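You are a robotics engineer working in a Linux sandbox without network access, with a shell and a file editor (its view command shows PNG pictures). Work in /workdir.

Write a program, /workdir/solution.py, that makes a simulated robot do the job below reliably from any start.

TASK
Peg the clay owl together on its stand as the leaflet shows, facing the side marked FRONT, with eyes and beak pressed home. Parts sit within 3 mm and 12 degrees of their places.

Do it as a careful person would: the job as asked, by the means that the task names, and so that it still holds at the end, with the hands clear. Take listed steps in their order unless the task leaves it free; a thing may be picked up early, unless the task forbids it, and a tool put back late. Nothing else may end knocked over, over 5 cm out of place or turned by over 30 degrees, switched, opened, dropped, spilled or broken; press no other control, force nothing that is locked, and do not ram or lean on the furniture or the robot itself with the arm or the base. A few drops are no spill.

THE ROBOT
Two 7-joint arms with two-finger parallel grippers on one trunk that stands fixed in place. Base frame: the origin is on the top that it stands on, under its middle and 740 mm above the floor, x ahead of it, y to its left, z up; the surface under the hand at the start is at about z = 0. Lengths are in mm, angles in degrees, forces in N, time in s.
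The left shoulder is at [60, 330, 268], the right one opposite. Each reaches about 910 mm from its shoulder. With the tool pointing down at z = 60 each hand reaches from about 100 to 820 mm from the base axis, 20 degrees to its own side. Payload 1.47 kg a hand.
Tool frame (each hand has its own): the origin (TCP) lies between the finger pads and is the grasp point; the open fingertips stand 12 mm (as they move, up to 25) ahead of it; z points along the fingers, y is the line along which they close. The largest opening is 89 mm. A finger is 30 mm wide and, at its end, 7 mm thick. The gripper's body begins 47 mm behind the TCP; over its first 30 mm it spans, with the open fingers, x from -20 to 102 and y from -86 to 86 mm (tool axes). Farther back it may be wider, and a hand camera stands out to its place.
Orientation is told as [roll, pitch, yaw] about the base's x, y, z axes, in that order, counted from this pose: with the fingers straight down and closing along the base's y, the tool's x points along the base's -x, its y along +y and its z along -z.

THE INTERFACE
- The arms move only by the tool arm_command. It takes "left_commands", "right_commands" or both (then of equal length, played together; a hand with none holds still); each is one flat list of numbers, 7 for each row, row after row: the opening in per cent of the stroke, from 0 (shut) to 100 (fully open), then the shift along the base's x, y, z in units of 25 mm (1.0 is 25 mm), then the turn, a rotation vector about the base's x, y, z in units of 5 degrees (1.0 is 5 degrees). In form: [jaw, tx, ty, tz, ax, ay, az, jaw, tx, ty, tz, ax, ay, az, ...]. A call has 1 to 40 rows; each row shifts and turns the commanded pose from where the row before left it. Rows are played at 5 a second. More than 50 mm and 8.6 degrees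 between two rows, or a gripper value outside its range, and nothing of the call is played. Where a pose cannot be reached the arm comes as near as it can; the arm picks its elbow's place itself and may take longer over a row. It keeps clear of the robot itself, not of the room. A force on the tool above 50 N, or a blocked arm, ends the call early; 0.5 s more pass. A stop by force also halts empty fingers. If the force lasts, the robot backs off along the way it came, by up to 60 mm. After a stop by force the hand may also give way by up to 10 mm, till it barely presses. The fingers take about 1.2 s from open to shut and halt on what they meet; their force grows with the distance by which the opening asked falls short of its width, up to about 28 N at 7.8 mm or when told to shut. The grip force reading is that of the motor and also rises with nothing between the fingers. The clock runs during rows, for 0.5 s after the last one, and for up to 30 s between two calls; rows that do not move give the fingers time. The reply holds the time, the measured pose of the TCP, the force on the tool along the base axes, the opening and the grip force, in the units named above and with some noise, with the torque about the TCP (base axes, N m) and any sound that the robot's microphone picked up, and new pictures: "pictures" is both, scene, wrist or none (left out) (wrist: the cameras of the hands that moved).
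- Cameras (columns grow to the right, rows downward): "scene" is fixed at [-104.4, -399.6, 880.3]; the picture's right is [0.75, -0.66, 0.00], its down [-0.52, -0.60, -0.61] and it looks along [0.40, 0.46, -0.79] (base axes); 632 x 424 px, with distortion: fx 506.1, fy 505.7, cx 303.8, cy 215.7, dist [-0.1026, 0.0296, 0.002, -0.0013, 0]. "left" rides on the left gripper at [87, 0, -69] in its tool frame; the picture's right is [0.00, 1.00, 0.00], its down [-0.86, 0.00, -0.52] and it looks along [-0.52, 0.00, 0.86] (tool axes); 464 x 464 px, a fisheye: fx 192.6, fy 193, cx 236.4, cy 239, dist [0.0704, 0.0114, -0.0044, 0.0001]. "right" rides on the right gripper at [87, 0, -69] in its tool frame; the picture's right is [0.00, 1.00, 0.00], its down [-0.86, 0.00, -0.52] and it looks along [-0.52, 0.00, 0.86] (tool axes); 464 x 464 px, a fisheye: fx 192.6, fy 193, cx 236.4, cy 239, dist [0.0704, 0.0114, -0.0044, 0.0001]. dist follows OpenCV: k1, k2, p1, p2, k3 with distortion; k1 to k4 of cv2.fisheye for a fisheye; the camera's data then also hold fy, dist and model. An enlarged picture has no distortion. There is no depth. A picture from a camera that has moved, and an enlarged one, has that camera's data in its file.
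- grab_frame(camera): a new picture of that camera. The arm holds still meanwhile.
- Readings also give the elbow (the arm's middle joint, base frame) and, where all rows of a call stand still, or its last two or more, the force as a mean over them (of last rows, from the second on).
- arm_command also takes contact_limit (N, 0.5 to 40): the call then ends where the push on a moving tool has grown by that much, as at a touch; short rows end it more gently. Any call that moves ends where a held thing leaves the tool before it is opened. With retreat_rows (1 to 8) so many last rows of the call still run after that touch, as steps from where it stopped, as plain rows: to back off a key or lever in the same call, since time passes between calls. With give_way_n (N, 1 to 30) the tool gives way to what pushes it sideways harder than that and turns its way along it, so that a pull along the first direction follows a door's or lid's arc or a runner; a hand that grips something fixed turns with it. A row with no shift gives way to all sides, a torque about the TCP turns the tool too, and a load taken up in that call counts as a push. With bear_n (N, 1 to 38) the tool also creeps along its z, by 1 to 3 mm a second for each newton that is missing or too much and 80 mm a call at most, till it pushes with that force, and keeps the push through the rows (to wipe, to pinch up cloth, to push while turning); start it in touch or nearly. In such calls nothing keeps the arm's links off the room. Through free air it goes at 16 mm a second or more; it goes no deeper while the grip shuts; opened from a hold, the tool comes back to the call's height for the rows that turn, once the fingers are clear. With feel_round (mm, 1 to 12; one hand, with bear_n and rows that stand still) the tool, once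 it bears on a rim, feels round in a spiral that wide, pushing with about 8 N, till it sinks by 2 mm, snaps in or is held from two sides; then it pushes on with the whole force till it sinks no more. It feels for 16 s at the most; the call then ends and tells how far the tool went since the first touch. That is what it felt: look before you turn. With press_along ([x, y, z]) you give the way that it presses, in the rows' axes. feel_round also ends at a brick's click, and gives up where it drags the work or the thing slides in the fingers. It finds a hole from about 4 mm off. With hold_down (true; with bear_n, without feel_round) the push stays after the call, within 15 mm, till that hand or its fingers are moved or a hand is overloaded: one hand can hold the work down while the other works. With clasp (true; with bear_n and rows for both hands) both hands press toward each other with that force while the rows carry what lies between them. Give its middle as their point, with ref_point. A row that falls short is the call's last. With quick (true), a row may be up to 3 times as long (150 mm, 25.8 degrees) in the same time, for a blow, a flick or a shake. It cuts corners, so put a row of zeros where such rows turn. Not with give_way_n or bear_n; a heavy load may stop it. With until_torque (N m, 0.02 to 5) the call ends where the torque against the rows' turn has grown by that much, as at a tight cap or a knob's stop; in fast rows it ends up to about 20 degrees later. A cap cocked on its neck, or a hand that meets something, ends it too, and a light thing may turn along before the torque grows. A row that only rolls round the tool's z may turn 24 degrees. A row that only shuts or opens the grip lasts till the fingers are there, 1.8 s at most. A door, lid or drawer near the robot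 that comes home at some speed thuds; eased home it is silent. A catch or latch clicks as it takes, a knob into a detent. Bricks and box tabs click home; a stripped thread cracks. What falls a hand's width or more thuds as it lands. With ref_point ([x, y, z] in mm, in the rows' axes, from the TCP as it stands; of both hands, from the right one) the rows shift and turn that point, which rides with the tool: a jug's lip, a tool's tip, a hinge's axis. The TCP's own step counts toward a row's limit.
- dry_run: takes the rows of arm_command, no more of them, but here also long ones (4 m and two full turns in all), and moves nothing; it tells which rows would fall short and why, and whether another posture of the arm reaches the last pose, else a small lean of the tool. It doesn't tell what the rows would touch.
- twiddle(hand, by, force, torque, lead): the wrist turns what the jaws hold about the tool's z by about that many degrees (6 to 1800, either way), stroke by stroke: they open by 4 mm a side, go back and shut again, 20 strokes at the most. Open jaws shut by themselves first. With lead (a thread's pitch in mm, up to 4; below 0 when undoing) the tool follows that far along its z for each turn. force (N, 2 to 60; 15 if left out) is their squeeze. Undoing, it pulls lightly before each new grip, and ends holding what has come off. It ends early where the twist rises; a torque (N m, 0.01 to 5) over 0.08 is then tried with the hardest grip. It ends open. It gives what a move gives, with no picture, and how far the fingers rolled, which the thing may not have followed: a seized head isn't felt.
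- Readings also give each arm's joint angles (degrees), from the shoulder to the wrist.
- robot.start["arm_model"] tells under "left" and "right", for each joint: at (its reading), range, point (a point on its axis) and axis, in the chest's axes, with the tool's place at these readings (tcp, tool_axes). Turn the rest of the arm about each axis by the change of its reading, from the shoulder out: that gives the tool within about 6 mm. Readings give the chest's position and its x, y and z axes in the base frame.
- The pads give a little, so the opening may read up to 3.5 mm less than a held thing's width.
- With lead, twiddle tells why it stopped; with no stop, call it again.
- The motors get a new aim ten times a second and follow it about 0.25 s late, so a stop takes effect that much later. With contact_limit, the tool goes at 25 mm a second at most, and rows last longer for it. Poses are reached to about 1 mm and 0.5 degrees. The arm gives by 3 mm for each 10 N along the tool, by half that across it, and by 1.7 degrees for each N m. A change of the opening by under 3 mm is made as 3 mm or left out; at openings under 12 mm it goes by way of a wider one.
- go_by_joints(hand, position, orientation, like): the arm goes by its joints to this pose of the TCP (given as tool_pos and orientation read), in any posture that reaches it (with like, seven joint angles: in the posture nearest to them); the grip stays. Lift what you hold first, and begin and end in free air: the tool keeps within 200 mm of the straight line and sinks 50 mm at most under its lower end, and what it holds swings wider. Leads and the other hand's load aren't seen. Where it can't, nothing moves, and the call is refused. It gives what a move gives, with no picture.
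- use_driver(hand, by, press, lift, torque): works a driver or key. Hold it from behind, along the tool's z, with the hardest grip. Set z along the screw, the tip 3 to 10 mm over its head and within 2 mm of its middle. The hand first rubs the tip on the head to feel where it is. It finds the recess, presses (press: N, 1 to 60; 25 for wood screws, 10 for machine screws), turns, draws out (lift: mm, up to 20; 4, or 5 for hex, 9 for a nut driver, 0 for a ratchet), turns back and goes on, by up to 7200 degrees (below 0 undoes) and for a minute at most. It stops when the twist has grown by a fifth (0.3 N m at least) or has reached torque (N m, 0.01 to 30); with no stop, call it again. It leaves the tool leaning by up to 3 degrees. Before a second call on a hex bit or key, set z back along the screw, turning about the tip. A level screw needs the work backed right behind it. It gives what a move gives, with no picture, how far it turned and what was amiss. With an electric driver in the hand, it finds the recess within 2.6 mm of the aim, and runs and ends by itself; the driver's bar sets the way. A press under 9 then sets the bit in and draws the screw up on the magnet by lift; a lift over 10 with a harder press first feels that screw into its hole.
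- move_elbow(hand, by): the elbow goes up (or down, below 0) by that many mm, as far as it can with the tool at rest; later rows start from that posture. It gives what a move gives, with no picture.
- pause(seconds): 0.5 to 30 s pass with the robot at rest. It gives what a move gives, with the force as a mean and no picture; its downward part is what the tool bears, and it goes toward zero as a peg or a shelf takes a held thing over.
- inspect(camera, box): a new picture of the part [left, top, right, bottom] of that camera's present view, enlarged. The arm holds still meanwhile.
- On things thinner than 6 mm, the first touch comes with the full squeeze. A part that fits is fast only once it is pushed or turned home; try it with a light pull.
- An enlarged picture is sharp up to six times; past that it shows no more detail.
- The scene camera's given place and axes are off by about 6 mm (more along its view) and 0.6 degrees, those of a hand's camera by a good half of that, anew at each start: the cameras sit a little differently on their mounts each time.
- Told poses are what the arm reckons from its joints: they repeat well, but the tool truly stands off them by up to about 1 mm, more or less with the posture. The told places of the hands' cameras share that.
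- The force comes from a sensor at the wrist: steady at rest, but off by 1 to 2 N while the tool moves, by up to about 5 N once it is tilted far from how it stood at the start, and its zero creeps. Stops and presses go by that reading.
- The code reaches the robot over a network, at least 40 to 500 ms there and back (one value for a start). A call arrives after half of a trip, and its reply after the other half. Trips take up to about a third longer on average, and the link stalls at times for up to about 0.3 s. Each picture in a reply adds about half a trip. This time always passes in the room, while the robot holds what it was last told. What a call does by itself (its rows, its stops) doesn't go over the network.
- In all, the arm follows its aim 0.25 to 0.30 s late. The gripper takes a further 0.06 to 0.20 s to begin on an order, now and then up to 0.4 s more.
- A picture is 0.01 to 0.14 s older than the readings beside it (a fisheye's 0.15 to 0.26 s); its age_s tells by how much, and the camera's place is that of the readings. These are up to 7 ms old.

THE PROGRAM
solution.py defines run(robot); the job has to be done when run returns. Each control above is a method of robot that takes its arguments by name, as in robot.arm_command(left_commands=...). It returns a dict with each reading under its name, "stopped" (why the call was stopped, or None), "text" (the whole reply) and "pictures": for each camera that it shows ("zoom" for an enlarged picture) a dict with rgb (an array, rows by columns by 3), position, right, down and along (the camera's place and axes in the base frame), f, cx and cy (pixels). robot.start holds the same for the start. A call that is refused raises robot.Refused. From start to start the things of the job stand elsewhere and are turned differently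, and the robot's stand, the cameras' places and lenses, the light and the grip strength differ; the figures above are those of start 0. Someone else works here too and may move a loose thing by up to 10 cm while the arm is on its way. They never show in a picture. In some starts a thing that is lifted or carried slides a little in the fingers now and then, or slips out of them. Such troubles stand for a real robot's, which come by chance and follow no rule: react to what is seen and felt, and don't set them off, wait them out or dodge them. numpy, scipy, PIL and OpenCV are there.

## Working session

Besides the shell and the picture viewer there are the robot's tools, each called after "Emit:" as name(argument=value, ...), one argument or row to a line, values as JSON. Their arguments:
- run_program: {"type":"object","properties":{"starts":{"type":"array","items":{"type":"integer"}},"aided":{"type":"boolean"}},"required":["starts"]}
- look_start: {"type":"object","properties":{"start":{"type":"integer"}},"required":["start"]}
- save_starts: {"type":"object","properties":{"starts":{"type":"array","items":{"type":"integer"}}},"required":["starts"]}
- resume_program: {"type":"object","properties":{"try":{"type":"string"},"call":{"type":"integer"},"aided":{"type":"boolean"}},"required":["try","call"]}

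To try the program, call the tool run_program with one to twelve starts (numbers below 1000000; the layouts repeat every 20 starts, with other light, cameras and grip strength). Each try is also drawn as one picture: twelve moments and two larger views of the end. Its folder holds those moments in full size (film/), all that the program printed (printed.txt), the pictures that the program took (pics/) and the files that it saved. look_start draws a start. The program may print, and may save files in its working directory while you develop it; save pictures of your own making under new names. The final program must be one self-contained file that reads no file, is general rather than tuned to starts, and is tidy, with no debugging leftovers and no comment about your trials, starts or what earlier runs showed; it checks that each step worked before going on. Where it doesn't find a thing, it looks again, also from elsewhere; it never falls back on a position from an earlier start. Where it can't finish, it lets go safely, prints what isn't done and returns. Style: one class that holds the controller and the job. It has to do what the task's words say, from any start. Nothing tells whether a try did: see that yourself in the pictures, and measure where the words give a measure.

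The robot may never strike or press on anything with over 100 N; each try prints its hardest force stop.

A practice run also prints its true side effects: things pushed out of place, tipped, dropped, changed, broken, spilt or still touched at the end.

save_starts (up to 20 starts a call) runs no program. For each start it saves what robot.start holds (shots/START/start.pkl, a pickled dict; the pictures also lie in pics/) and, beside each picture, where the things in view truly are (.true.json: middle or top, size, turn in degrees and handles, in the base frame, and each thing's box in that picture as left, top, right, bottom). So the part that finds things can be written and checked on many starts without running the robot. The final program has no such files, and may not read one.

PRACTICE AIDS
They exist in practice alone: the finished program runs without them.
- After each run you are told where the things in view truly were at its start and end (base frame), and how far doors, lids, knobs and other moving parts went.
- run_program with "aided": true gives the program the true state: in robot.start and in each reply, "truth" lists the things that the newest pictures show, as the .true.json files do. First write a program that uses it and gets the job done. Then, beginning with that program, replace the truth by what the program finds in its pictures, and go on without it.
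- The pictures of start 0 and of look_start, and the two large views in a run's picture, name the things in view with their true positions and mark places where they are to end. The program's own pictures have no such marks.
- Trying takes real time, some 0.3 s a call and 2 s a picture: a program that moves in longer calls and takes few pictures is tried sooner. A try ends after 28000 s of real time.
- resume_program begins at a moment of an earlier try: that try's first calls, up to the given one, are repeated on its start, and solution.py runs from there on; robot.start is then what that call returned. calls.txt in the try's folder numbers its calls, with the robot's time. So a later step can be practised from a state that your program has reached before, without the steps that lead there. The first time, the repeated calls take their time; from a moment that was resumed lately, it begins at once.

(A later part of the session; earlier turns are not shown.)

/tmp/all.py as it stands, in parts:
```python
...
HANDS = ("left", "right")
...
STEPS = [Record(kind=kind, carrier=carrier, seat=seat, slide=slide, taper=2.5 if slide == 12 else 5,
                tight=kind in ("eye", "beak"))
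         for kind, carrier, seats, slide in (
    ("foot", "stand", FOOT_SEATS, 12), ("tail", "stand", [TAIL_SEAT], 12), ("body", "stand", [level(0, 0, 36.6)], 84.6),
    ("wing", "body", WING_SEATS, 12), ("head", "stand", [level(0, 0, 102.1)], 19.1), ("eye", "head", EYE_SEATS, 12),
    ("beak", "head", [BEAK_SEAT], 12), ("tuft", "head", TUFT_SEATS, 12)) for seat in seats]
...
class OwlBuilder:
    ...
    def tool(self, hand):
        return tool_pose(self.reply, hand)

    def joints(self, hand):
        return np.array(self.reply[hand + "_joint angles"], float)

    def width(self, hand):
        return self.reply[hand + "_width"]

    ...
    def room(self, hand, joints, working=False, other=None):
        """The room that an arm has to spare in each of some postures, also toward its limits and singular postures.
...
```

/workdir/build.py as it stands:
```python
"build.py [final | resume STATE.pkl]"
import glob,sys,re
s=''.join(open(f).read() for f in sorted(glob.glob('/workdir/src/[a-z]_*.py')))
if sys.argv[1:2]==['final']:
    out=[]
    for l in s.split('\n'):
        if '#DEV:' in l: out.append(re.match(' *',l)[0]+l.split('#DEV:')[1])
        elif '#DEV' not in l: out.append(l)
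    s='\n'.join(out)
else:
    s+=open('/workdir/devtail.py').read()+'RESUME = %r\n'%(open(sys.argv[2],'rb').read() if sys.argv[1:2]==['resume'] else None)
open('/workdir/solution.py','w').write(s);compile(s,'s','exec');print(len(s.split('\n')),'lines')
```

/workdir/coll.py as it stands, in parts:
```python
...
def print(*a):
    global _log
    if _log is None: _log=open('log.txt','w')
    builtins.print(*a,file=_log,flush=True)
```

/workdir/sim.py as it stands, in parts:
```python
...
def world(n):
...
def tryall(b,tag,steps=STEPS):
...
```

```bash
cd /workdir; cat src/i_handling.py
```

```text
    # ------------------------------------------------------------ planning grasps

    def lying_site(self, thing):
        poses = twins_of(thing.shape, thing.T) if thing.shape.twins == 0 else [thing.T]
        return new_site(thing.shape, poses, self.solids_near(thing.T, thing), stays=thing.step is not None)

    def seat_site(self, thing, step):
        """A part's seat; with a loose peg it may be let go somewhat short of it."""
        seat = self.seat_of(step)
        out = seat[:3, 2] * (step.slide + 10) - seat[:3, 1] * (4 if step.kind == "wing" else 0)
        shorts = [(0, 0)] if step.tight else [(0, 0), (2, 2.4), (4, 5), (6, 14)]
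        poses, costs, outs = zip(*[(T @ pose(Z * short), cost, out - seat[:3, 2] * short)
                                   for short, cost in shorts for T in twins_of(thing.shape, seat)])
        return new_site(thing.shape, poses, self.solids_near(seat, thing), costs, outs, play=3)

    def seat_of(self, step):
        return self.named(step.carrier).T @ step.seat

    def solids_near(self, T, but):
        near = [t for t in self.standing(but) if norm(middle_of(t) - T[:3, 3]) < 180 + t.shape.reach]
        near.sort(key=lambda t: norm(middle_of(t) - T[:3, 3]))
        return as_solids(near) + [(np.eye(4), TRUNK.pieces)] + self.wall_solids

    def way_out(self, tool, out, balls, points, solids):
        """A free way for the hand from a pose, first by the given shift and then on into open air."""
        hover = shifted(tool, out)
        ways = [Z, unit(Z - tool[:3, 2]), -tool[:3, 2]] + list(unit(ring(1, 1, 8)))
        stages = np.array([shifted(hover, way * length) for length in (5, 30, 55, 80, 110, 150) for way in ways])
        centres = balls[:, :3] @ tool[:3, :3].T + stages[:, None, :3, 3]
        for stage in stages[self.ball_room(centres, balls[:, 3] + 16, FLIGHT_FLOOR) > 0][:8]:
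            if gaps(points, straight(hover, stage, 12), solids).min() > 1.5:
                return [tool, hover, stage]
        return None

    def least_strain(self, hand, tool):
        """About how awkward it is for an arm to work with its tool at a pose; more so where that has failed."""
        key = hand, np.round(tool[:3, 1:] * (10, 10, 0.035)).astype(int).tobytes()
        if key not in self.strains:
            joints = postures(hand, tool)[0]
            self.strains[key] = self.strain(hand, joints, True).min() if len(joints) else np.inf
        return self.strains[key] + self.wariness(hand, tool)

    def wariness(self, hand, tool):
        return sum(6 * ramp(norm(np.divide(apart(tool, T), (60, 30))), 1, 0.3) for h, T in self.setbacks if h == hand)

    def access(self, hand, grasp, site, limit, thorough):
        """The best way for a hand to get to a site with a grasp, if that costs less than the limit."""
        costs, best = rough_costs(site, [grasp])[0], None
        for k in np.argsort(costs):
            if costs[k] >= limit:
                break
            found = Record(cost=costs[k] + (0 if site.partner else self.least_strain(hand, site.poses[k] @ grasp.tool)))
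            if thorough and found.cost < limit:
                if (hand, grasp.key, k) not in site.checked:
                    site.checked[hand, grasp.key, k] = self.close_check(hand, grasp, site, k)
                found = site.checked[hand, grasp.key, k]
            if found and found.cost < limit:
                best, limit = found, found.cost - 0.7
        return best

    def close_check(self, hand, grasp, site, k):
        """Checks all the way to one pose of a site, and finds how wide the jaws may open there."""
        tool, width, part = site.poses[k] @ grasp.tool, grasp.width, [(site.poses[k], site.shape.pieces)]
        if site.partner:
            return parting(site.shape, new_grasp(inverse(ALOFT) @ tool, width), site.partner)
        passage = [shifted(tool, site.outs[k] * share) for share in (0, 0.1, 0.25, 0.45, 0.7, 1)]
        least = width + max(grasp.play, site.play)
        points = hand_points(width, least, True)
        if gaps(points, tool, site.solids)[0] + grasp.slack < LEAST_GAP:
            return None
        gap = gaps(points, passage, site.solids).min()
        if min(gap, gaps(hand_points(least, least, True), passage, part).min()) + grasp.slack < LEAST_GAP:
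            return None
        balls = np.r_[hand_balls(least + 7), [[*apply(inverse(grasp.tool), site.shape.middle), site.shape.reach]]]
        load = np.c_[apply(inverse(grasp.tool), site.shape.hull), np.zeros(len(site.shape.hull))]
        moving, solids = (points, site.solids + part) if site.stays else (np.r_[points, load], site.solids)
        way = self.way_out(tool, site.outs[k], balls, moving, solids)
        if way is None:
            return None
        opening = next((wide for wide in (least + 7, least + 4, least + 2) if min(gap, 1.9) - 0.1
                        < gaps(hand_points(width, wide, True), passage, site.solids).min()), least)
        strain = self.tracks_out(hand, way)[1]
        cost = (site.costs[k] + gap_cost(gap + grasp.slack) + strain.min() + 6 * ramp((strain < np.inf).sum(), 5, 1)
                + self.wariness(hand, tool) + sight_cost(passage[4], balls[-1, :3], site.solids))
        return Record(cost=cost, way=way, opening=opening, T=site.poses[k])

    def serve(self, hand, grasp, sites, limit, thorough):
        """How a grasp serves at all of some sites, if that costs less than the limit."""
        found = Record(cost=grasp.cost, hand=hand, grasp=grasp, accesses=[])
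        for site in sites:
            access = self.access(hand, grasp, site, limit - found.cost, thorough)
            if not access:
                return None
            found.cost += access.cost
            found.accesses.append(access)
        return found

    def best_grasp(self, options, sites, hands, limit):
        """The hand and grasp that serve best at all of some sites, or None."""
        best = None
        for first in range(0, len(options), 24):
            batch = [g for g in options[first:first + 24] if g.bound < limit]
            for site in sites:
                batch = [g for g, costs in zip(batch, rough_costs(site, batch)) if g.cost + costs.min() < limit]
            for grasp, hand in product(batch, hands):
                found = self.serve(hand, grasp, sites, limit, False) and self.serve(hand, grasp, sites, limit, True)
                if found:
                    best, limit = found, found.cost - 0.7
        return best

    def plan(self, thing, step):
        """How to pick a part up: for its seat, else for passing it to the other hand, else for laying it down elsewhere."""
        self.map_obstacles()
        shape, source, seat = thing.shape, self.lying_site(thing), self.seat_site(thing, step)
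        options, laying = grasps(shape, thing.T), LAYING_COST * (1 + self.layings / 2)
        best = self.best_grasp(options, [seat, source], HANDS, UTMOST_COST)
        if best: best.how = "direct"  #DEV
        for hand in HANDS if not best or best.cost > PASSING_COST + 6 else ():
            plain = self.best_grasp(options, [source], [hand], 45)
            takers = grasps(shape, self.seat_of(step))
            for _ in range(6) if plain else ():
                limit = (best.cost - 1 if best else 50) - PASSING_COST
                taker = self.best_grasp(takers, [seat], [OTHER[hand]], limit - plain.cost)
                if not taker:
                    break
                giver = self.best_grasp(options, [passing_site(shape, taker.grasp), source], [hand], limit - taker.cost)
                if giver:
                    best = Record(**{**vars(giver), "cost": giver.cost + taker.cost + PASSING_COST})
                    best.how = "pass"  #DEV
                takers = [g for g in takers if norm(np.divide(apart(g.tool, taker.grasp.tool), (14, 35))) > 1]
            if plain and (not best or plain.cost + laying < best.cost):
                best = Record(**{**vars(plain), "cost": plain.cost + laying})
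                best.how = "lay"  #DEV
        if not best or best.cost > laying + 10:
            options = sorted(options + grasps(shape, thing.T, makeshift_pinches), key=lambda g: g.bound)
            narrow = new_site(shape, source.poses, source.solids, 4, play=3)
            plain = self.best_grasp(options, [narrow], HANDS, best.cost - laying if best else 45)
            if plain: plain.how = "makeshift"  #DEV
            best = Record(**{**vars(plain), "cost": plain.cost + laying}) if plain else best
        return best

    def free_places(self, thing):
        """Places on the table with room round them, the best first."""
        stand = self.named("stand").T[:3, 3]
        places = np.array(list(product(np.arange(150, 560, 30.0), np.arange(-480, 481, 30.0), [10])))
        room = distance_to(as_solids(self.standing(thing)) + [(np.eye(4), TRUNK.pieces)], places)
        wide = self.ball_room((places + 150 * Z)[:, None], 0, -100)
        arms = np.min([norm(places[:, :2] - shoulder(hand)[:2]) for hand in HANDS], 0)
        worth = np.minimum(room, 90) + np.minimum(wide, 200) / 3 + np.minimum(arms, 300) / 3 - norm(places - stand) / 30
        worth += self.random.uniform(0, 15, len(worth))
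        return [p[:2] for p in places[np.argsort(-worth)][room[np.argsort(-worth)] > thing.shape.reach + 15]]

    # ------------------------------------------------------------ handling parts

    def holds(self, hand):
        """Whether the part is still between the jaws; if not, its place is no longer known."""
        thing = self.held[hand]
        if thing and self.width(hand) < 1.2:
            LOG("LOST", thing.kind, self.width(hand))  #DEV
            self.held[hand] = None
            self.forget(thing)
        return self.held[hand] is not None

    def hold_of(self, hand):
        """The grasp that a hand has on its part, as last seen."""
        thing, width = self.held[hand], round(self.width(hand) + 0.5)
        part = [(ALOFT @ thing.grip, thing.shape.pieces)]
        play = next((play for play in (3, 5, 8, 12, 20, 30)
                     if gaps(hand_points(width + play, width + play, True), ALOFT, part)[0] > 0.4 or width + play > 70), 45)
        return new_grasp(inverse(thing.grip), width, 0, min(play, 81 - width), 0.9)

    def refit(self, thing, views, doubt, carrier=None):
        """Fits a part, and what is to carry it, anew to fresh views; tells whether it was found (None: it is hidden)."""
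        trials = [new_thing(thing.kind, thing.T, doubt)]
        if carrier:
            trials.append(new_thing(carrier.kind, carrier.T, (0.9, 0.05) if carrier.kind == "stand" else (0.9, 2)))
        others = [t for t in self.things if t is not thing and t is not carrier]
        adjust(trials, views, others, (3.5, 2.5, 1.5, 1, 0.7, 0.5, 0.5))
        if trials[0].seen < 25:
            LOG("  hidden", thing.kind)  #DEV
            return None
        if trials[0].agreement < (0.7 if len(views) > 1 else 0.45):
            known = others + trials[1:]
            guesses = first_guesses([thing.kind], views, known, middle_of(thing), 2 * thing.shape.area, self.random, thing.T)
            found = best_fit(guesses, views, known)
            LOG("  sought", round(trials[0].agreement, 2), found and round(found.agreement, 2))  #DEV
            if found and found.agreement > max(trials[0].agreement + 0.1, 0.45 if len(views) > 1 else 0.8):
                trials[0].T = nearest_twin(thing.shape, found.T, thing.T)
                adjust(trials, views, others, (1.5, 1, 0.7, 0.5))
        LOG("  refit", thing.kind, len(views), [(round(t.agreement, 2), t.seen) for t in trials], *misfit(thing.shape, trials[0].T, thing.T)); SHOW(thing.kind, views, trials)  #DEV
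        if trials[0].agreement < (0.45 if len(views) > 1 else 0.3):
            return False
        if carrier and trials[1].agreement > 0.3:
            self.place(carrier, trials[1].T)
        self.place(thing, trials[0].T)
        for hand in HANDS:
            if self.held[hand] is thing:
                thing.grip = inverse(self.tool(hand)) @ thing.T
        return True

    def close_up(self, hand, thing):
        view = self.zoom(hand, middle_of(thing), 2 * thing.shape.reach + 25)
        view.slack = (0.15, 0.03)
        return view

    def approach(self, hand, way):
        """Takes a hand to the last halt on its way in; whatever comes of it, the next try is to differ."""
        self.setbacks.append((hand, way[0]))
        if not self.stage(hand, way):
            LOG("  NOSTAGE")  #DEV
            return False
        if self.move(hand, way[2]) and self.move(hand, way[1], rest=2, contact_limit=10):
            return True
        self.move(hand, way[2], step=8)
        return False

    def close_on(self, hand, thing, hover, tool):
        """Brings the open jaws round a part and shuts them; tells whether they hold it."""
        self.move(hand, [hover, tool], step=3, contact_limit=6)
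        LOG("  down", self.tool(hand)[:3, 3] - tool[:3, 3], self.reply[hand + "_force"])  #DEV
        if apart(self.tool(hand), tool)[0] > 2.5:
            return False
        opening = self.width(hand)
        self.set_jaws(hand, 0)
        LOG("  width", self.width(hand), self.reply[hand + "_force"], self.reply[hand + "_grasp_force"])  #DEV
        if self.width(hand) < 1.2:
            self.set_jaws(hand, opening)
            return False
        if self.held[OTHER[hand]]:
            self.held[OTHER[hand]] = None
            self.set_jaws(OTHER[hand], self.width(OTHER[hand]) + 11)
        self.held[hand], thing.grip = thing, inverse(self.tool(hand)) @ thing.T
        return True

    def take(self, hand, thing, access):
        """Picks a part up from where it lies."""
        tool, hover, stage = access.way
        self.set_jaws(hand, access.opening)
        self.setbacks.append((hand, tool))
        if not self.stage(hand, access.way) or not self.unmoved(self.frame(hand)):
            return
        before = apply(inverse(thing.T), apply(tool, 20 * Z))
        there = (self.move(hand, [stage, hover], rest=2, contact_limit=10)
                 and self.refit(thing, [self.close_up(hand, thing)], (0.8, 0.8, 0.3, 0.5, 0.5, 1.5)) is not False)
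        shift = apply(thing.T, before) - apply(tool, 20 * Z)
        if there and norm(shift) < 3.5 and differ(thing.shape, thing.T, access.T) < 5:
            self.close_on(hand, thing, shifted(hover, shift), shifted(tool, shift))
        self.move(hand, hover, step=8)
        self.move(hand, stage, rest=2)
        if self.holds(hand):
            self.refit(thing, [self.close_up(hand, thing)], (0.5, 2.5))
        else:
            self.forget(thing)

    def offer(self, hand, way):
        """Holds the part out, low and beside the stand, where the other hand can follow a way given in this tool's axes."""
        self.map_obstacles()
        other, facing = OTHER[hand], turn_onto(Z - way[0][:3, 2], SIDE[hand] * Y)
        turns = Rotation.from_euler("yxz", self.random.uniform(-1, 1, (500, 3)) * (180, 25, 45), degrees=True).as_matrix()
< truncated lines 261-288 >
...      if self.holds(other):
                self.refit(thing, [self.close_up(other, thing)], (0.4, 2))
        self.meeting = False

    def let_go(self, hand, access):
        """Opens the jaws and draws the hand back."""
        self.held[hand] = None
        self.set_jaws(hand, access.opening)
        self.shift(hand, (access.way[1] - access.way[0])[:3, 3], step=5)
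        self.move(hand, access.way[2], rest=2)

    def lay(self, hand, step=None):
        """Lays the held part down at a free place, so that it can be taken from there for a step."""
        self.map_obstacles()
        thing, shape, hold, found = self.held[hand], self.held[hand].shape, self.hold_of(hand), []
        attitudes = [(turn(X * tilt), 3 * k) for k, tilt in enumerate(shape.rests)]
        attitudes += [(TOOL_DOWN @ turn(Y * lean) @ thing.grip[:3, :3], 20) for lean in (0, -35, 35)]
        for i, place in enumerate(self.free_places(thing)[:30]):
            poses, costs = zip(*[(T, above + cost) for R, cost in attitudes for above in (0.7, 3, 7, 15, 30)
                                 for T in twins_of(shape, laid(shape, place, turn(Z * 137.5 * i) @ R, above))])
            access = self.access(hand, hold, new_site(shape, poses, self.solids_near(poses[0], thing), costs), 70, True)
            if access:
                plan = step and self.plan(new_thing(thing.kind, shifted(access.T, -Z * lowest(shape, access.T))), step)
                found.append((access.cost + (plan.cost if plan else 60 if step else 0), access))
                if min(cost for cost, _ in found) < 10 + 3 * len(found):
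                    break
        LOG("  lay", [round(cost) for cost, _ in found])  #DEV
        self.layings += 1
        for _, access in sorted(found, key=lambda f: f[0]):
            if self.holds(hand) and self.approach(hand, access.way):
                self.move(hand, access.way[0], step=3, contact_limit=5)
                self.let_go(hand, access)
                self.forget(thing)

    # ------------------------------------------------------------ putting the owl together

    def line_up(self, hand, step, home, access):
        """Brings the held part just over its seat, as both hands' cameras show them; tells whether it is there."""
        thing, seat, other = self.held[hand], self.seat_of(step), OTHER[hand]
        mouth = apply(seat, Z * (step.slide if step.slide > 12 else 0))
        way = straight(access.way[1], access.way[0]) + straight(access.way[0], access.way[2], 30)
        track = follow(hand, self.joints(hand), way)[:, 0]
        self.set_jaws(other, STROKE)
        size, views = 2 * thing.shape.reach + 45, []
        for attempt in range(4):
            keys = [mouth + seat[:3, 2] * out for out in (6, 0.5, 1, 3, 12)] + [middle_of(thing)]
            middle = (mouth + middle_of(thing)) / 2
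            views = [self.zoom(other, middle, size)] if views else []
            if self.aim(keys, 2 * views + [self.camera(hand)], [other], (20, 32, 45), 230, thing, track):
                views.append(self.zoom(other, middle, size))
            if not self.holds(hand) or not self.refit(thing, views + [self.close_up(hand, thing)],
                                                      (1, 2) if attempt else (1.5, 6), self.named(step.carrier)):
                return False
            tool = self.seat_of(step) @ home @ inverse(thing.grip)
            width = round(self.width(hand))
            gap = gaps(hand_points(width, width + 3, True), shifted(tool, seat[:3, 2]), self.solids_near(seat, thing))[0]
            ready = self.seat_of(step) @ pose(Z * (step.slide + 3.5), home[:3, :3])
            LOG("  off", *misfit(thing.shape, thing.T, ready), "gap %.1f" % gap)  #DEV
            if gap < -0.6 or apart(tool, access.way[0])[1] > 12:
                return False
            lined_up = attempt and apart(thing.T, ready)[0] < 3 and apart(thing.T, ready)[1] < 5
            self.move(hand, ready @ inverse(thing.grip), step=4, rest=2, contact_limit=8)
            if lined_up:
                return True
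        return False

    def push(self, hand, direction, travel, force):
        """Pushes so far along a direction, or till a force is reached; then takes the load off the arm."""
        goal = shifted(self.tool(hand), direction * travel)
        if self.move(hand, goal, step=2 if force < 10 else 1.2, contact_limit=force):
            lag = (goal - self.tool(hand))[:3, 3] @ direction
            if lag > 1:
                self.shift(hand, -direction * (lag - 0.5))

    def push_home(self, hand, thing):
        """Pushes on a tight part with growing force, till it is heard to snap in."""
        for force in (20, 30, 39):
            if not self.snapped:
                self.push(hand, -thing.T[:3, 2], 3 + 0.6 * force, force)
                LOG("  home", force, self.reply[hand + "_force"], self.width(hand))  #DEV
        thing.snapped = self.snapped

    def offset(self, thing, step):
        return misfit(thing.shape, thing.T, self.seat_of(step))[0]

    def feel_in(self, hand, step, short):
        """Slides the held part into its seat; where it catches, the sideways force tells where to try next."""
        thing, axes = self.held[hand], self.seat_of(step)[:3, :3]
        out, odds, force = axes[:, 2], np.exp(-norm(MISSES) / 0.8), 5
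        for _ in range(9):
            self.push(hand, -out, self.offset(thing, step)[2] - short + force / 6, force)
            off, free = self.offset(thing, step), self.force(hand)
            LOG("  push", force, off, free, self.width(hand))  #DEV
            if off[2] < short + (3.5 if step.tight else 1) or force > 15 or not self.holds(hand):
                break
            self.shift(hand, -2 * out, step=1, rest=2, contact_limit=15)
            lean, way = (self.force(hand) - free) @ axes, MISSES - off[:2]
            LOG("  lean", lean, self.reply[hand + "_wrist_torque"]); SHOW("push", [self.zoom(OTHER[hand], middle_of(thing), 90)], [thing])  #DEV
            if self.offset(thing, step)[2] < off[2] - 1.5 and lean[2] < 1.2:
                continue
            if off[2] < step.slide - step.taper - 2:
                force += 6
                back, aside = 3, np.clip(0.15 * lean[:2], -0.6, 0.6)
            else:
                odds *= ramp(norm(way), 0.2, 1.2) * (1 + 0.9 * unit(way) @ lean[:2] / max(norm(lean[:2]), 2.5)) ** 2
                back, aside = max(step.slide + 4 - off[2], 4), way[((norm(MISSES[:, None] - MISSES) < 0.55) @ odds).argmax()]
            self.shift(hand, back * out, axes[:, :2] @ aside, step=3, rest=1, contact_limit=15)

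    def insert(self, hand, step, access):
        """Sets the held part into its seat and lets go, or comes back out with it."""
        thing, home = self.held[hand], inverse(self.seat_of(step)) @ access.T
        if not self.approach(hand, access.way):
            return
        self.snapped = False
        lined_up = self.holds(hand) and self.line_up(hand, step, home, access)
        if lined_up:
            self.feel_in(hand, step, home[2, 3])
        if not lined_up or self.offset(thing, step)[2] > min(step.slide - step.taper - 2, 20):
            self.shift(hand, self.seat_of(step)[:3, 2] * max(step.slide + 3.5 - self.offset(thing, step)[2], 0), step=4)
            self.move(hand, access.way[1], step=5)
            self.move(hand, access.way[2], rest=1)
            return
        if step.tight:
            self.push_home(hand, thing)
        self.let_go(hand, access)
        views = [self.zoom(h, middle_of(thing), 2 * thing.shape.reach + 45) for h in HANDS if self.sees(h, middle_of(thing), [])]
        self.check(thing, step, views)

    def sits(self, thing, step):
        """Whether a part, as last seen, is in a step's seat, home or not."""
        if thing.kind != step.kind or not self.named(step.carrier):
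            return False
        off, turned = misfit(thing.shape, thing.T, self.seat_of(step))
        return norm(off[:2]) < 2.8 and turned < 11 and -3 < off[2] < step.slide - 3

    def check(self, thing, step, views=()):
        """Looks whether a part is in its seat; if not, it has to be found anew."""
        for count in (2, 3):
            views = self.look_round(middle_of(thing), 2 * thing.shape.reach + 45, count, views, heights=(20, 40), but=thing)
            found = self.refit(thing, views, (1.5, 4), self.named(step.carrier))
            LOG("  SEATED" if found else "  UNSEEN", thing.kind, *misfit(thing.shape, thing.T, self.seat_of(step)))  #DEV
            if found and self.sits(thing, step):
                thing.step = step
                return
            views = ()
        self.forget(thing)

    def press(self, thing):
        """Presses a seated part home with the shut fingers."""
        self.map_obstacles()
        site, proud = self.lying_site(thing), self.offset(thing, thing.step)[2]
        site.outs = 12 * site.poses[:, :3, 2]
        plan = self.best_grasp(presses(thing.shape), [site], HANDS, 45)
        LOG("  PRESS", plan and (plan.hand, round(plan.cost, 1), plan.accesses[0].way[0][:3, 2]))  #DEV
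        if plan:
            hand, way, self.snapped = plan.hand, plan.accesses[0].way, False
            self.set_jaws(hand, 0)
            if self.approach(hand, way):
                self.push(hand, -thing.T[:3, 2], proud + 19, 8)
                if thing.step.tight:
                    self.push_home(hand, thing)
                self.move(hand, way[1], step=4)
                self.move(hand, way[2], rest=1)
            self.set_jaws(hand, STROKE)

    def straighten(self, thing):
        """Grips a part that sits on the post, turns it straight in its play and pushes it down."""
        self.map_obstacles()
        plan = self.best_grasp(grasps(thing.shape, thing.T), [self.lying_site(thing)], HANDS, 30)
        LOG("  STRAIGHTEN", thing.kind, plan and (plan.hand, round(plan.cost, 1)))  #DEV
        if plan:
            hand, access = plan.hand, plan.accesses[0]
            self.set_jaws(hand, access.opening)
            if self.approach(hand, access.way):
                if self.close_on(hand, thing, access.way[1], access.way[0]):
                    yaw = turn_vector(self.seat_of(thing.step)[:3, :3] @ thing.T[:3, :3].T) * Z
                    self.move(hand, nudged(thing.T, np.r_[0, 0, 0, yaw]) @ inverse(thing.grip), rest=2, contact_limit=15)
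                    self.push(hand, -Z, self.offset(thing, thing.step)[2] + 2, 12)
                self.let_go(hand, access)

    def fetch(self, step):
        """Tries to pick up a part for a step; tells whether there was a way to."""
        self.gather()
        parts = [t for t in self.things if t.kind == step.kind and t.step is None]
        plans = [(plan, thing) for thing in parts if (plan := self.plan(thing, step))]
        for thing in () if plans else parts:
            self.forget(thing)
        if plans:
            plan, thing = min(plans, key=lambda p: p[0].cost)
            LOG("PLAN", step.kind, plan.hand, plan.how, round(plan.cost, 1), middle_of(thing), "tilts", [angle_between(a.way[0][:3, 2], -Z).round() for a in plan.accesses[::-1]], "origin", inverse(plan.grasp.tool)[:3, 3], plan.grasp.width)  #DEV
            self.take(plan.hand, thing, plan.accesses[-1])
        return bool(plans)

    def deliver(self, hand, step):
        """Takes the held part to its seat, or to the other hand if that gets there better, or else back to the table."""
        self.map_obstacles()
        shape, hold, seat = self.held[hand].shape, self.hold_of(hand), self.seat_site(self.held[hand], step)
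        access = self.access(hand, hold, seat, UTMOST_COST, True)
        taker = self.best_grasp(grasps(shape, self.seat_of(step)), [passing_site(shape, hold), seat], [OTHER[hand]],
                                access.cost - PASSING_COST if access else UTMOST_COST)
        LOG("  deliver", hand, access and (round(access.cost, 1), access.way[0][:3, 2]), taker and ("PASS", round(taker.cost, 1)))  #DEV
        if taker:
            self.pass_over(hand, taker.grasp, taker.accesses[0])
        elif access:
            self.insert(hand, step, access)
        else:
            self.lay(hand, step)

    def seated(self, step):
        return next((thing for thing in self.things if thing.step is step), None)

    def is_home(self, step):
        thing = self.seated(step)
        if not thing or not self.named(step.carrier):
            return False
        proud = self.offset(thing, step)[2]
        if step.tight:
            return thing.snapped and proud < 2.5 or thing.pressed > 1 and proud < 1.2
        return proud < (2.5 if thing.pressed else 1.3)

    def do_step(self, step):
        """Works at a step till its part is seen to be home; tells whether it is."""
        self.setbacks, self.layings = [], 0
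        for _ in range(24):
            thing, hand = self.seated(step), next((hand for hand in HANDS if self.holds(hand)), None)
            if self.is_home(step) or not self.named(step.carrier):
                break
            if thing:
                (self.straighten if thing.shape.bulky else self.press)(thing)
                thing.pressed += 1
                self.check(thing, step)
            elif hand:
                self.deliver(hand, step)
            elif not self.fetch(step):
                break
        return self.is_home(step)

    def review(self):
        """Turns the head straight and looks the whole owl over; tells whether all parts are home."""
        neck = next(step for step in STEPS if step.kind == "head")
        for _ in range(2):
            head = self.seated(neck)
            if head and misfit(head.shape, head.T, self.seat_of(neck))[1] > 2.5:
                self.straighten(head)
                self.check(head, neck)
        views = self.look_round(apply(self.named("stand").T, 95 * Z), 170, 4, heights=(20, 35))
        for step in STEPS:
            if self.seated(step) and self.named(step.carrier):
                self.check(self.seated(step), step, views)
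        self.gather()
        return all(self.is_home(step) for step in STEPS)

    def assemble(self):
        for _ in range(3) if self.get_bearings() else ():
            if all(self.do_step(step) for step in STEPS) and self.review():
                break

    def leave(self):
        """Empties the hands and takes them clear."""
        for hand in HANDS:
            if self.holds(hand):
                self.lay(hand)
        self.map_obstacles()
        for hand in [hand for hand in HANDS if not self.make_way(hand, None)]:
            self.make_way(hand, None)

    def build(self):
        for phase in (self.assemble, self.leave):
            try:
                phase()
            except self.robot.Refused as refusal:
                print("A call was refused:", refusal)
        left = [step.kind for step in STEPS if not self.is_home(step)]
        print("Not done: " + ", ".join(left) if left else "The owl is pegged together.")


def run(robot):
    OwlBuilder(robot).build()
```

```bash
cd /workdir; python3 build.py; python3 -m pyflakes solution.py | head; (AIM=1 V=1 timeout 240 python3 -u sim.py 16 > /tmp/s16.txt 2>&1; cut -c1-170 /tmp/s16.txt | grep -vE "^  (down|width|push|off|home)" | tail -50)
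```

```text
2438 lines
  deliver right (2.4, array([ 0.  ,  0.01, -1.  ])) None
PLAN foot right lay 19.2 [495.  -63.    8.5] tilts [1.0] origin [ 3.21  0.   20.32] 20
  deliver right None None
  lay [25, 32, 29, 38, 25]
PLAN foot left direct 4.2 [480.   300.    12.35] tilts [4.0, 0.0] origin [-8.5  -0.   24.99] 20
  deliver left (2.7, array([ 0.01, -0.01, -1.  ])) None
PLAN tail left pass 11.1 [ 124.   -201.      6.06] tilts [2.0, 90.0] origin [-17.2   -0.    20.77] 8
  deliver left None ('PASS', 0.8)
  deliver right (0.0, array([-0.  , -0.01, -1.  ])) None
PLAN body right direct 1.8 [173.    83.    32.75] tilts [20.0, 20.0] origin [ 9.92 -0.   37.2 ] 54
  deliver right (0.0, array([-0.35,  0.01, -0.94])) None
PLAN wing right direct 1.5 [327.   270.     6.27] tilts [5.0, 70.0] origin [19.76  0.   28.26] 35
  deliver right (0.4, array([ 0.  , -0.94, -0.33])) None
PLAN wing left direct 3.4 [178.   -36.     6.27] tilts [25.0, 40.0] origin [-30.82  -0.    18.49] 35
  deliver left (0.5, array([ 0.  ,  0.64, -0.77])) None
no route right 160 22
no route right 164 36
no route right 149 113
PLAN head right direct 0.6 [259.   184.    19.98] tilts [0.0, 0.0] origin [ 0.    0.   30.11] 56
  deliver right (0.0, array([-0.01, -0.01, -1.  ])) None
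PLAN eye left direct 7.4 [ 394.  -332.    21.1] tilts [30.0, 76.0] origin [-13.5   -0.    27.17] 21
  deliver left (0.0, array([ 0.87,  0.43, -0.25])) None
PLAN eye right pass 17.7 [ 439.  -441.    11.1] tilts [0.0, 180.0] origin [ 0.    0.   26.25] 4
no route left 3 300
  deliver right None ('PASS', 10.3)
  deliver left (1.0, array([ 0.01,  0.87, -0.49])) None
PLAN beak left direct 10.4 [ 435.  -310.    25.4] tilts [40.0, 50.0] origin [-18.54   0.    24.8 ] 13
no route left 1 8
no route left 1 8
no route left 1 300
no route left 1 2
no route left 1 8
PLAN beak left direct 10.9 [ 435.  -310.    25.4] tilts [30.0, 60.0] origin [-17.35  -0.    25.64] 13
no route left 1 15
no route left 1 15
no route left 1 300
no route left 1 4
no route left 1 15
PLAN beak left direct 10.8 [ 435.  -310.    25.4] tilts [30.0, 60.0] origin [-17.35  -0.    25.64] 13
no route left 1 13
no route left 1 13
no route left 1 300
no route left 1 2
no route left 1 13
PLAN beak left direct 10.8 [ 435.  -310.    25.4] tilts [30.0, 60.0] origin [-17.35  -0.    25.64] 13
no route left 1 9
no route left 1 9
no route left 1 300
no route left 1 9
PLAN beak left direct 12.0 [ 435.  -310.    25.4] tilts [30.0, 60.0] origin [-16.15  -0.    25.64] 13
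python3.13: No module named pyflakes
```

```bash
cd /workdir; cat src/h_builder.py | sed -n 1,330p
```

```text
class OwlBuilder:
    """Finds the parts, plans the arms' moves and pegs the owl together."""

    def __init__(self, robot):
        self.robot, self.reply = robot, robot.start
        self.random = np.random.default_rng(1)
        self.jaws = {hand: 100.0 for hand in HANDS}
        self.held = {hand: None for hand in HANDS}
        self.things, self.walls, self.wall_solids, self.obstacles, self.strains = [], [], [], [], {}
        self.edges, self.setbacks, self.layings, self.meeting, self.snapped = None, [], 0, False, False
        pictures = robot.start["pictures"]
        self.gains = {camera: white_balance(picture["rgb"]) for camera, picture in pictures.items()}
        self.lenses = {hand: lens_of(pictures[hand]) for hand in HANDS}
        self.told_mounts = {hand: inverse(self.tool(hand)) @ camera_pose(pictures[hand]) for hand in HANDS}
        self.mounts = {hand: np.eye(4) for hand in HANDS}

    # ------------------------------------------------------------ readings and plain moves

    def tool(self, hand):
        return tool_pose(self.reply, hand)

    def joints(self, hand):
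        return np.array(self.reply[hand + "_joint angles"], float)

    def width(self, hand):
        return self.reply[hand + "_width"]

    def force(self, hand):
        return np.array(self.reply[hand + "_force"], float)

    def place(self, thing, T):
        """Notes a thing's new pose; the parts that it carries go along."""
        for part in self.things:
            if part.step and part.step.carrier == thing.kind:
                self.place(part, T @ inverse(thing.T) @ part.T)
        thing.T = T

    def note(self, reply):
        """Takes in new readings; tells whether the call ran to its end."""
        self.reply = reply
        self.snapped |= "snap" in str(reply.get("heard"))
        for hand, thing in self.held.items():
            if thing:
                self.place(thing, self.tool(hand) @ thing.grip)
        if reply["stopped"]: LOG("STOP", reply["stopped"][:90])  #DEV
        if "out of reach" in reply["text"]: LOG("SHORT", [l for l in reply["text"].split("\n") if "reach" in l or "angles" in l])  #DEV
        return not reply["stopped"] and "out of reach" not in reply["text"]

    def rows(self, hand, way, step):
        """Rows that take the tool straight from pose to pose, so many mm in each."""
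        rows, A = [], self.tool(hand)
        for B in np.reshape(way, (-1, 4, 4)):
            shift, turned = B[:3, 3] - A[:3, 3], turn_vector(B[:3, :3] @ A[:3, :3].T)
            count = int(max(1, np.ceil(norm(shift) / step), np.ceil(norm(turned) / 8)))
            rows += [[self.jaws[hand], *shift / count / 25, *turned / count / 5]] * count
            A = B
        return rows

    def can_follow(self, hand, way):
        reply = self.robot.dry_run(**{hand + "_commands": np.ravel(self.rows(hand, way, 30)[:40]).tolist()})
        if "would fall short" in reply["text"]: LOG("DRY", reply["text"][:250])  #DEV
        return "would meet" not in reply["text"]

    def move(self, hand, way, step=30.0, rest=0, **options):
        """Moves the tool along a way, then holds it for some rows; tells whether nothing stopped it."""
        rows = self.rows(hand, way, step) + [[self.jaws[hand]] + [0] * 6] * rest
        return all(self.note(self.robot.arm_command(**{hand + "_commands": np.ravel(rows[i:i + 40]).tolist()}, **options))
                   for i in range(0, len(rows), 40))

    def shift(self, hand, *shifts, **options):
        """Shifts the tool's aim by one vector after the other."""
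        return self.move(hand, [shifted(self.tool(hand), by) for by in np.cumsum(shifts, 0)], **options)

    def set_jaws(self, hand, opening):
        wanted = float(np.clip(100 * opening / STROKE, 0, 100))
        if wanted != self.jaws[hand]:
            self.jaws[hand] = wanted
            self.move(hand, [], rest=3)

    # ------------------------------------------------------------ keeping clear

    def named(self, kind):
        return next((thing for thing in self.things if thing.kind == kind), None)

    def standing(self, but=None):
        """The known things that are in no hand."""
        return [t for t in self.things if t is not but and all(t is not h for h in self.held.values())]

    def map_obstacles(self):
        self.strains = {}
        self.obstacles = self.walls + TRUNK_BOXES
        for thing in self.standing():
            if thing.kind == "leaflet":
                self.obstacles.append(box(thing.T @ spin(Y * 28), (-2, -215, 0), (300, 215, 303)))
            elif thing.shape.grips:
                self.obstacles.append(box(thing.T, thing.shape.hull.min(0), thing.shape.hull.max(0)))
            else:
                self.obstacles += [box(thing.T, p.middle - p.half, p.middle + p.half) for p in thing.shape.pieces[:3]]

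    def on_tool(self, hand):
        """Balls that cover a hand and what it holds."""
        balls, thing = hand_balls(self.width(hand)), self.held[hand]
        return np.r_[[[*apply(thing.grip, thing.shape.middle), thing.shape.reach]], balls] if thing else balls

    def ball_room(self, centres, radii, floor):
        """The least room that balls keep from the obstacles and from a height."""
        distance, low = centres[..., 2] - floor, max(floor + 10, (centres[..., 2] - radii).min() - 30)
        for block in self.obstacles:
            if block.top > low:
                distance = np.minimum(distance, box_distance(block, centres))
        return (distance - radii).min(-1)

    def room(self, hand, joints, working=False, other=None):
        """The room that an arm has to spare in each of some postures, also toward its limits and singular postures.

        At work the hand itself is checked elsewhere; on the way it keeps above all loose things, and clear
        of the other arm, which has the given postures or stands as it does."""
        centres, radii, links = arm_balls(hand, joints, hand_balls(24) if working else self.on_tool(hand))
        outer = (links >= 2) & (links < (8 if working else 9))
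        margins = np.select([links == 8, links == 6], [10, 12 if working else 22], 32)
        room = [self.ball_room(centres[:, outer], (radii + margins)[outer], 10 if working else FLIGHT_FLOOR),
                2 * (joint_room(np.atleast_2d(joints)) - 12), 300 * (agility(hand, joints) - 0.095)]
        for link, (first, last), gap in SELF_GAPS:
            a, b = links == link, (first <= links) & (links <= last)
            room.append(2 * (ball_gap(centres[:, a], radii[a], centres[:, b], radii[b]) - gap))
        theirs, their_radii, their_links = arm_balls(OTHER[hand], self.joints(OTHER[hand]) if other is None else other,
                                                     self.on_tool(OTHER[hand]))
        for our_last, their_last, gap in [(8, 8, 42)] if not working else MEETING_GAPS if self.meeting else [(8, 1, 42)]:
            a, b = links <= our_last, their_links <= their_last
            room.append(ball_gap(centres[:, a], radii[a], theirs[:, b].reshape(-1, 3), np.tile(their_radii[b], len(theirs))) - gap)
        return np.min(room, 0)

    def strain(self, hand, joints, working=False, other=None):
        """How awkward postures are; inf where they cannot be taken."""
        room, sag = self.room(hand, joints, working, other), elbow_sag(hand, joints)
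        wound = (joints[:, 2] / 115) ** 4 + 2 * (joints[:, 5] < 0)
        return np.where((room > 0) & (sag < 65), 4 * ramp(room, 30, 0) ** 2 + (sag / 28) ** 2 + wound, np.inf)

    def try_sweeps(self, hand, starts, ends):
        """The postures in which the arm ends as its tool goes the way of some sweeps, and what each costs."""
        count = int((np.abs(ends - starts) * JOINT_EFFORT).max() / 4) + 3
        track = np.r_[starts[None], follow(hand, starts, tool_of(hand, np.linspace(starts, ends, count)[1:]))]
        room = self.room(hand, track.reshape(-1, 7)).reshape(count, -1)
        free = (room >= np.minimum(np.maximum.accumulate(room) - 2, 0)).all(0) & (room[-1] > 0)
        free &= np.abs(np.diff(track, axis=0)).max((0, 2)) < 15
        cost = 0.5 + norm((ends - starts) * JOINT_EFFORT) / 60 + 2 * ramp(room[count // 5:], 25, 0).max(0)
        return track[-1], np.where(free, cost, np.inf)

    def route(self, hand, goals, costs, judge):
        """Sweeps that take the tool to where one of the goal postures has it, and the arm to a posture that the judge likes.

        The arm places its elbow itself, by the least motion of its joints; so a tree of foreseen postures is grown."""
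        nodes = [Record(joints=self.joints(hand), cost=0, legs=[], tried=np.zeros(len(goals)))]
        spurned = np.zeros(len(goals))
        for attempt in range(14):
            joints = np.array([node.joints for node in nodes])
            hope = norm((joints[:, None] - goals) * JOINT_EFFORT) / 60 + [0.5 * node.cost + node.tried for node in nodes]
            hope += costs + spurned + self.random.normal(0, 0.3 + 0.1 * attempt, hope.shape)
            starts, chosen = np.unravel_index(np.argsort(hope, axis=None)[:16], hope.shape)
            ends, spent = self.try_sweeps(hand, joints[starts], goals[chosen])
            total = spent + costs[chosen] + [nodes[i].cost for i in starts]
            if total.min() < np.inf:
                total[total < np.inf] += judge(ends[total < np.inf])
            if total.min() < np.inf:
                k = total.argmin()
                return nodes[starts[k]].legs + [(joints[starts[k]], goals[chosen[k]])]
            for i, k in zip(starts, chosen):
                nodes[i].tried[k] = 100
            spurned += 0.6 * attempt * (norm((goals[:, None] - goals[chosen]) * JOINT_EFFORT).min(1) < 70)
            share = self.random.uniform(0.1, 1, (8, len(starts), 1))
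            aims = (joints[starts] + share * (goals[chosen] - joints[starts])).reshape(-1, 7)
            aims += self.random.normal(0, 18 + 2 * attempt, aims.shape) / JOINT_EFFORT
            aims = aims[self.strain(hand, aims) < np.inf][:20]
            if len(aims):
                starts = norm((joints[:, None] - aims) * JOINT_EFFORT).argmin(0)
                for i, aim, end, cost in zip(starts, aims, *self.try_sweeps(hand, joints[starts], aims)):
                    if cost < np.inf:
                        nodes.append(Record(joints=end, cost=nodes[i].cost + cost, legs=nodes[i].legs + [(joints[i], aim)],
                                            tried=np.zeros(len(goals))))
        LOG("no route", hand, len(nodes), len(goals))  #DEV
        return None

    def go(self, hand, goals, costs, judge):
        """Takes an arm through free air to about one of some postures; tells whether it got there."""
        for _ in range(4):
            legs = self.route(hand, goals, costs, judge)
            if not legs:
                return False
            for i, leg in enumerate(legs):
                way = sweep(hand, *leg)
                track = follow(hand, self.joints(hand), way)[:, 0]
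                if i and self.room(hand, track).min() < -4 or not self.move(hand, way, step=48, rest=1):
                    break
                if np.abs(track[-1] - self.joints(hand)).max() > 8: LOG("QERR", hand, leg[0].round(), track[-1].round(), (self.joints(hand) - track[-1]).round(), self.room(hand, track).min())  #DEV
            else:
                if judge(self.joints(hand)[None])[0] < np.inf:
                    return True
        return False

    def go_to_any(self, options, other=None):
        """Takes a hand to one of its tool poses, given as {hand: (poses, costs)}; gives the hand, or None."""
        found = []
        for hand, (poses, costs) in options.items():
            joints, which = postures(hand, poses, 18, 18, 40)
            costs = np.asarray(costs)[which] + (elbow_sag(hand, joints) / 28) ** 2
            hope = costs + norm((joints - self.joints(hand)) * JOINT_EFFORT) / 60
            order = np.argsort(hope)[:1500]
            strain = self.strain(hand, joints[order], other=other) if len(order) else np.zeros(0)
            order, strain = order[strain < np.inf][:300], strain[strain < np.inf][:300]
            if len(order):
                found.append(((hope[order] + strain).min(), hand, joints[order], costs[order] + strain / 2))
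        for _, hand, goals, costs in sorted(found, key=lambda f: f[0]):
            if self.go(hand, goals, costs, partial(self.strain, hand, other=other)):
                return hand
        return None

    def make_way(self, hand, other):
        """Parks an arm clear of the given postures of the other one, on its own side if it can."""
        places = list(product((150, 280, 400, 520), (260, 360, 460), (240, 380, 500), range(-135, 136, 45)))
        poses = [pose((x, -y * SIDE[hand], z), turn(Z * yaw) @ TOOL_DOWN) for x, y, z, yaw in places]
        if self.go_to_any({hand: (poses, [-y / 100 for _, y, _, _ in places])}, other):
            return True
        goals, judge = self.random.normal(self.joints(hand), 30, (500, 7)), partial(self.strain, hand, other=other)
        goals = goals[judge(goals) < np.inf]
        return len(goals) and self.go(hand, goals, tool_of(hand, goals)[:, 1, 3] * SIDE[hand] / 100, judge)

    def track(self, hand, joints, way):
        """The postures, as (steps, N, 7), in which an arm at work follows a way from N given ones, and their strain."""
        steps = [T for A, B in zip(way, way[1:]) for T in straight(A, B, 25, 8)]
        track = np.r_[joints[None], follow(hand, joints, steps)]
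        strain = self.strain(hand, track.reshape(-1, 7), True).reshape(len(track), -1).max(0)
        return track, np.where(np.abs(np.diff(track, axis=0)).max((0, 2)) < 20, strain, np.inf)

    def tracks_out(self, hand, way):
        """All tracks on which an arm can follow a way out into open air, and their strain."""
        joints = postures(hand, way[0], 8)[0]
        joints = joints[self.strain(hand, joints, True) < np.inf] if len(joints) else joints
        if not len(joints):
            return None, np.array([np.inf])
        track, strain = self.track(hand, joints, way)
        centres, radii, links = arm_balls(hand, track[-1], np.zeros((0, 4)))
        high = self.ball_room(centres[:, links >= 5], radii[links >= 5] + 32, FLIGHT_FLOOR) > 0
        return track, np.where(high, strain, np.inf)

    def stage(self, hand, way):
        """Takes the hand to the outer end of a way, in a posture from which it can follow the way in."""
        self.map_obstacles()
        track, strain = self.tracks_out(hand, way)
        if strain.min() == np.inf:
            return False
        track, strain, other = track[:, strain < np.inf], strain[strain < np.inf], OTHER[hand]
        likely = track[:, np.argmin(strain + norm((track[-1] - self.joints(hand)) * JOINT_EFFORT) / 60)]
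        for attempt in range(1 if self.meeting else 3):
            if attempt == 2:
                self.make_way(hand, None)
            if attempt or self.crowds(hand, likely):
                swept = np.r_[likely, np.linspace(self.joints(hand), likely[-1], 5)]
                if not (self.make_way(other, swept) or self.make_way(other, likely)):
                    continue
            if self.go(hand, track[-1], strain / 2, lambda joints: self.track(hand, joints, way[::-1])[1]):
                inward = self.track(hand, self.joints(hand)[None], way[::-1])[0][:, 0]
                return (not self.crowds(hand, inward) or self.make_way(other, inward)) and self.can_follow(hand, way[::-1])
        return False

    def crowds(self, hand, track):
        """Whether the other arm is in the way of any of these postures."""
        centres, radii, _ = arm_balls(hand, track, self.on_tool(hand))
        theirs, their_radii, links = arm_balls(OTHER[hand], self.joints(OTHER[hand]), self.on_tool(OTHER[hand]))
        return not self.meeting and ball_gap(centres, radii, theirs[0, links >= 2], their_radii[links >= 2]).min() < 55

    # ------------------------------------------------------------ looking

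    def view_of(self, camera, picture):
        T = camera_pose(picture)
        if camera in HANDS:
            T = pose((self.tool(camera) @ self.told_mounts[camera])[:3, 3], T[:3, :3]) @ self.mounts[camera]
        return Record(rgb=np.float32(picture["rgb"] * self.gains[camera]), T=T, lens=lens_of(picture), hand=camera,
                      robot=robot_solids(self.reply) + [(np.eye(4), TRUNK.pieces)], slack=(0.6, 0.06), shown=None)

    def camera(self, hand):
        return Record(T=self.tool(hand) @ self.told_mounts[hand] @ self.mounts[hand], lens=self.lenses[hand])

    def frame(self, hand):
        return self.view_of(hand, self.robot.grab_frame(camera=hand)["pictures"][hand])

    def zoom(self, hand, point, size):
        """An enlarged view of what lies within so many mm about a point."""
        camera = self.camera(hand)
        half = np.clip(np.arctan(size / 2 / norm(point - camera.T[:3, 3])) * camera.lens.K[0, 0], 38, 130)
        middle = np.clip(project(camera, point), half, 464 - half)
        edges = np.r_[middle - half, middle + half].round().astype(int).tolist()
        return self.view_of(hand, self.robot.inspect(camera=hand, box=edges)["pictures"]["zoom"])

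    def sees(self, hand, point, solids, farthest=420):
        camera = self.camera(hand).T
        way = point - camera[:3, 3]
        return (norm(way) < farthest and angle_between(way, camera[:3, 2]) < 45
                and not hidden(camera[:3, 3], point + 12 * all_round(6), robot_solids(self.reply), 6).any()
                and not hidden(camera[:3, 3], point[None], solids).any())

    def aim(self, points, earlier=(), hands=HANDS, heights=(52, 75), distance=250, but=None, other=None):
        """Brings a free hand's camera to where it sees the points from a new side; gives that hand, or None."""
        self.map_obstacles()
        points = np.atleast_2d(points)
        hands = [hand for hand in hands if not self.held[hand]]
        solids = as_solids(t for t in self.things if t is not but) + [(np.eye(4), TRUNK.pieces)]
        solids += robot_solids(self.reply, [hand for hand in HANDS if hand not in hands])
        sides = []
        for around, height in product(np.arange(0, 360, 15) + self.random.uniform(0, 15), heights):
            side = turn(Z * around) @ turn(-Y * height) @ X
            cost = 25 * hidden(points[0] + side * distance, points, solids, 1.0, 3.0).mean()
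            for view in earlier:
                cost += 12 * ramp(abs(unit(view.T[:3, 3] - points[0]) @ side), 0.4, 1) ** 2
            sides.append((cost, side))
        sides.sort(key=lambda s: s[0])
        for chosen, reach in ((sides[:len(sides) // 2], distance), (sides, 1.4 * distance)):
            cameras = np.array([pose(points[0] + side * reach, turn_onto(Z, -side)) for _, side in chosen])
            cameras = (cameras[:, None] @ CAMERA_TURNS).reshape(-1, 4, 4)
            costs = np.repeat([cost for cost, _ in chosen], len(CAMERA_TURNS))
            hand = self.go_to_any({h: (cameras @ inverse(self.told_mounts[h]), costs) for h in hands}, other)
            if hand:
                return hand
        return None

    def look_round(self, point, size, count, views=(), **options):
        """Adds enlarged views of a point, from different sides, till there are so many."""
        views = list(views)
        for _ in range(count - len(views)):
```

```bash
cd /workdir; cat > t43.py <<'E'
import os,sys
os.environ['AIM']='1'
import sim
from sim import *
class Stop(Exception): pass
b=world(16)
def L(*a):
    if a[0]=='no route' and a[2]==1: raise Stop
sim.LOG=L
try: tryall(b,16)
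except Stop:
    pickle.dump((b.reply,[(t.kind,t.T,t.step and STEPS.index(t.step) if False else None) for t in b.things]),open('/tmp/stuck16.pkl','wb'))
    for h in HANDS: print(h,b.joints(h),b.tool(h)[:3,3],b.room(h,b.joints(h)[None]),b.width(h))
E
timeout 550 python3 t43.py
```

```text
left [  68.52   91.27  -36.12  -11.68    4.69  154.57 -125.9 ] [281.19 -76.38 155.44] [-41.35] 25.000000000000004
right [ 51.94 -24.44 -48.42  83.22 -19.55 112.34  88.52] [ 400. -460.  500.] [44.28] 88.8
```

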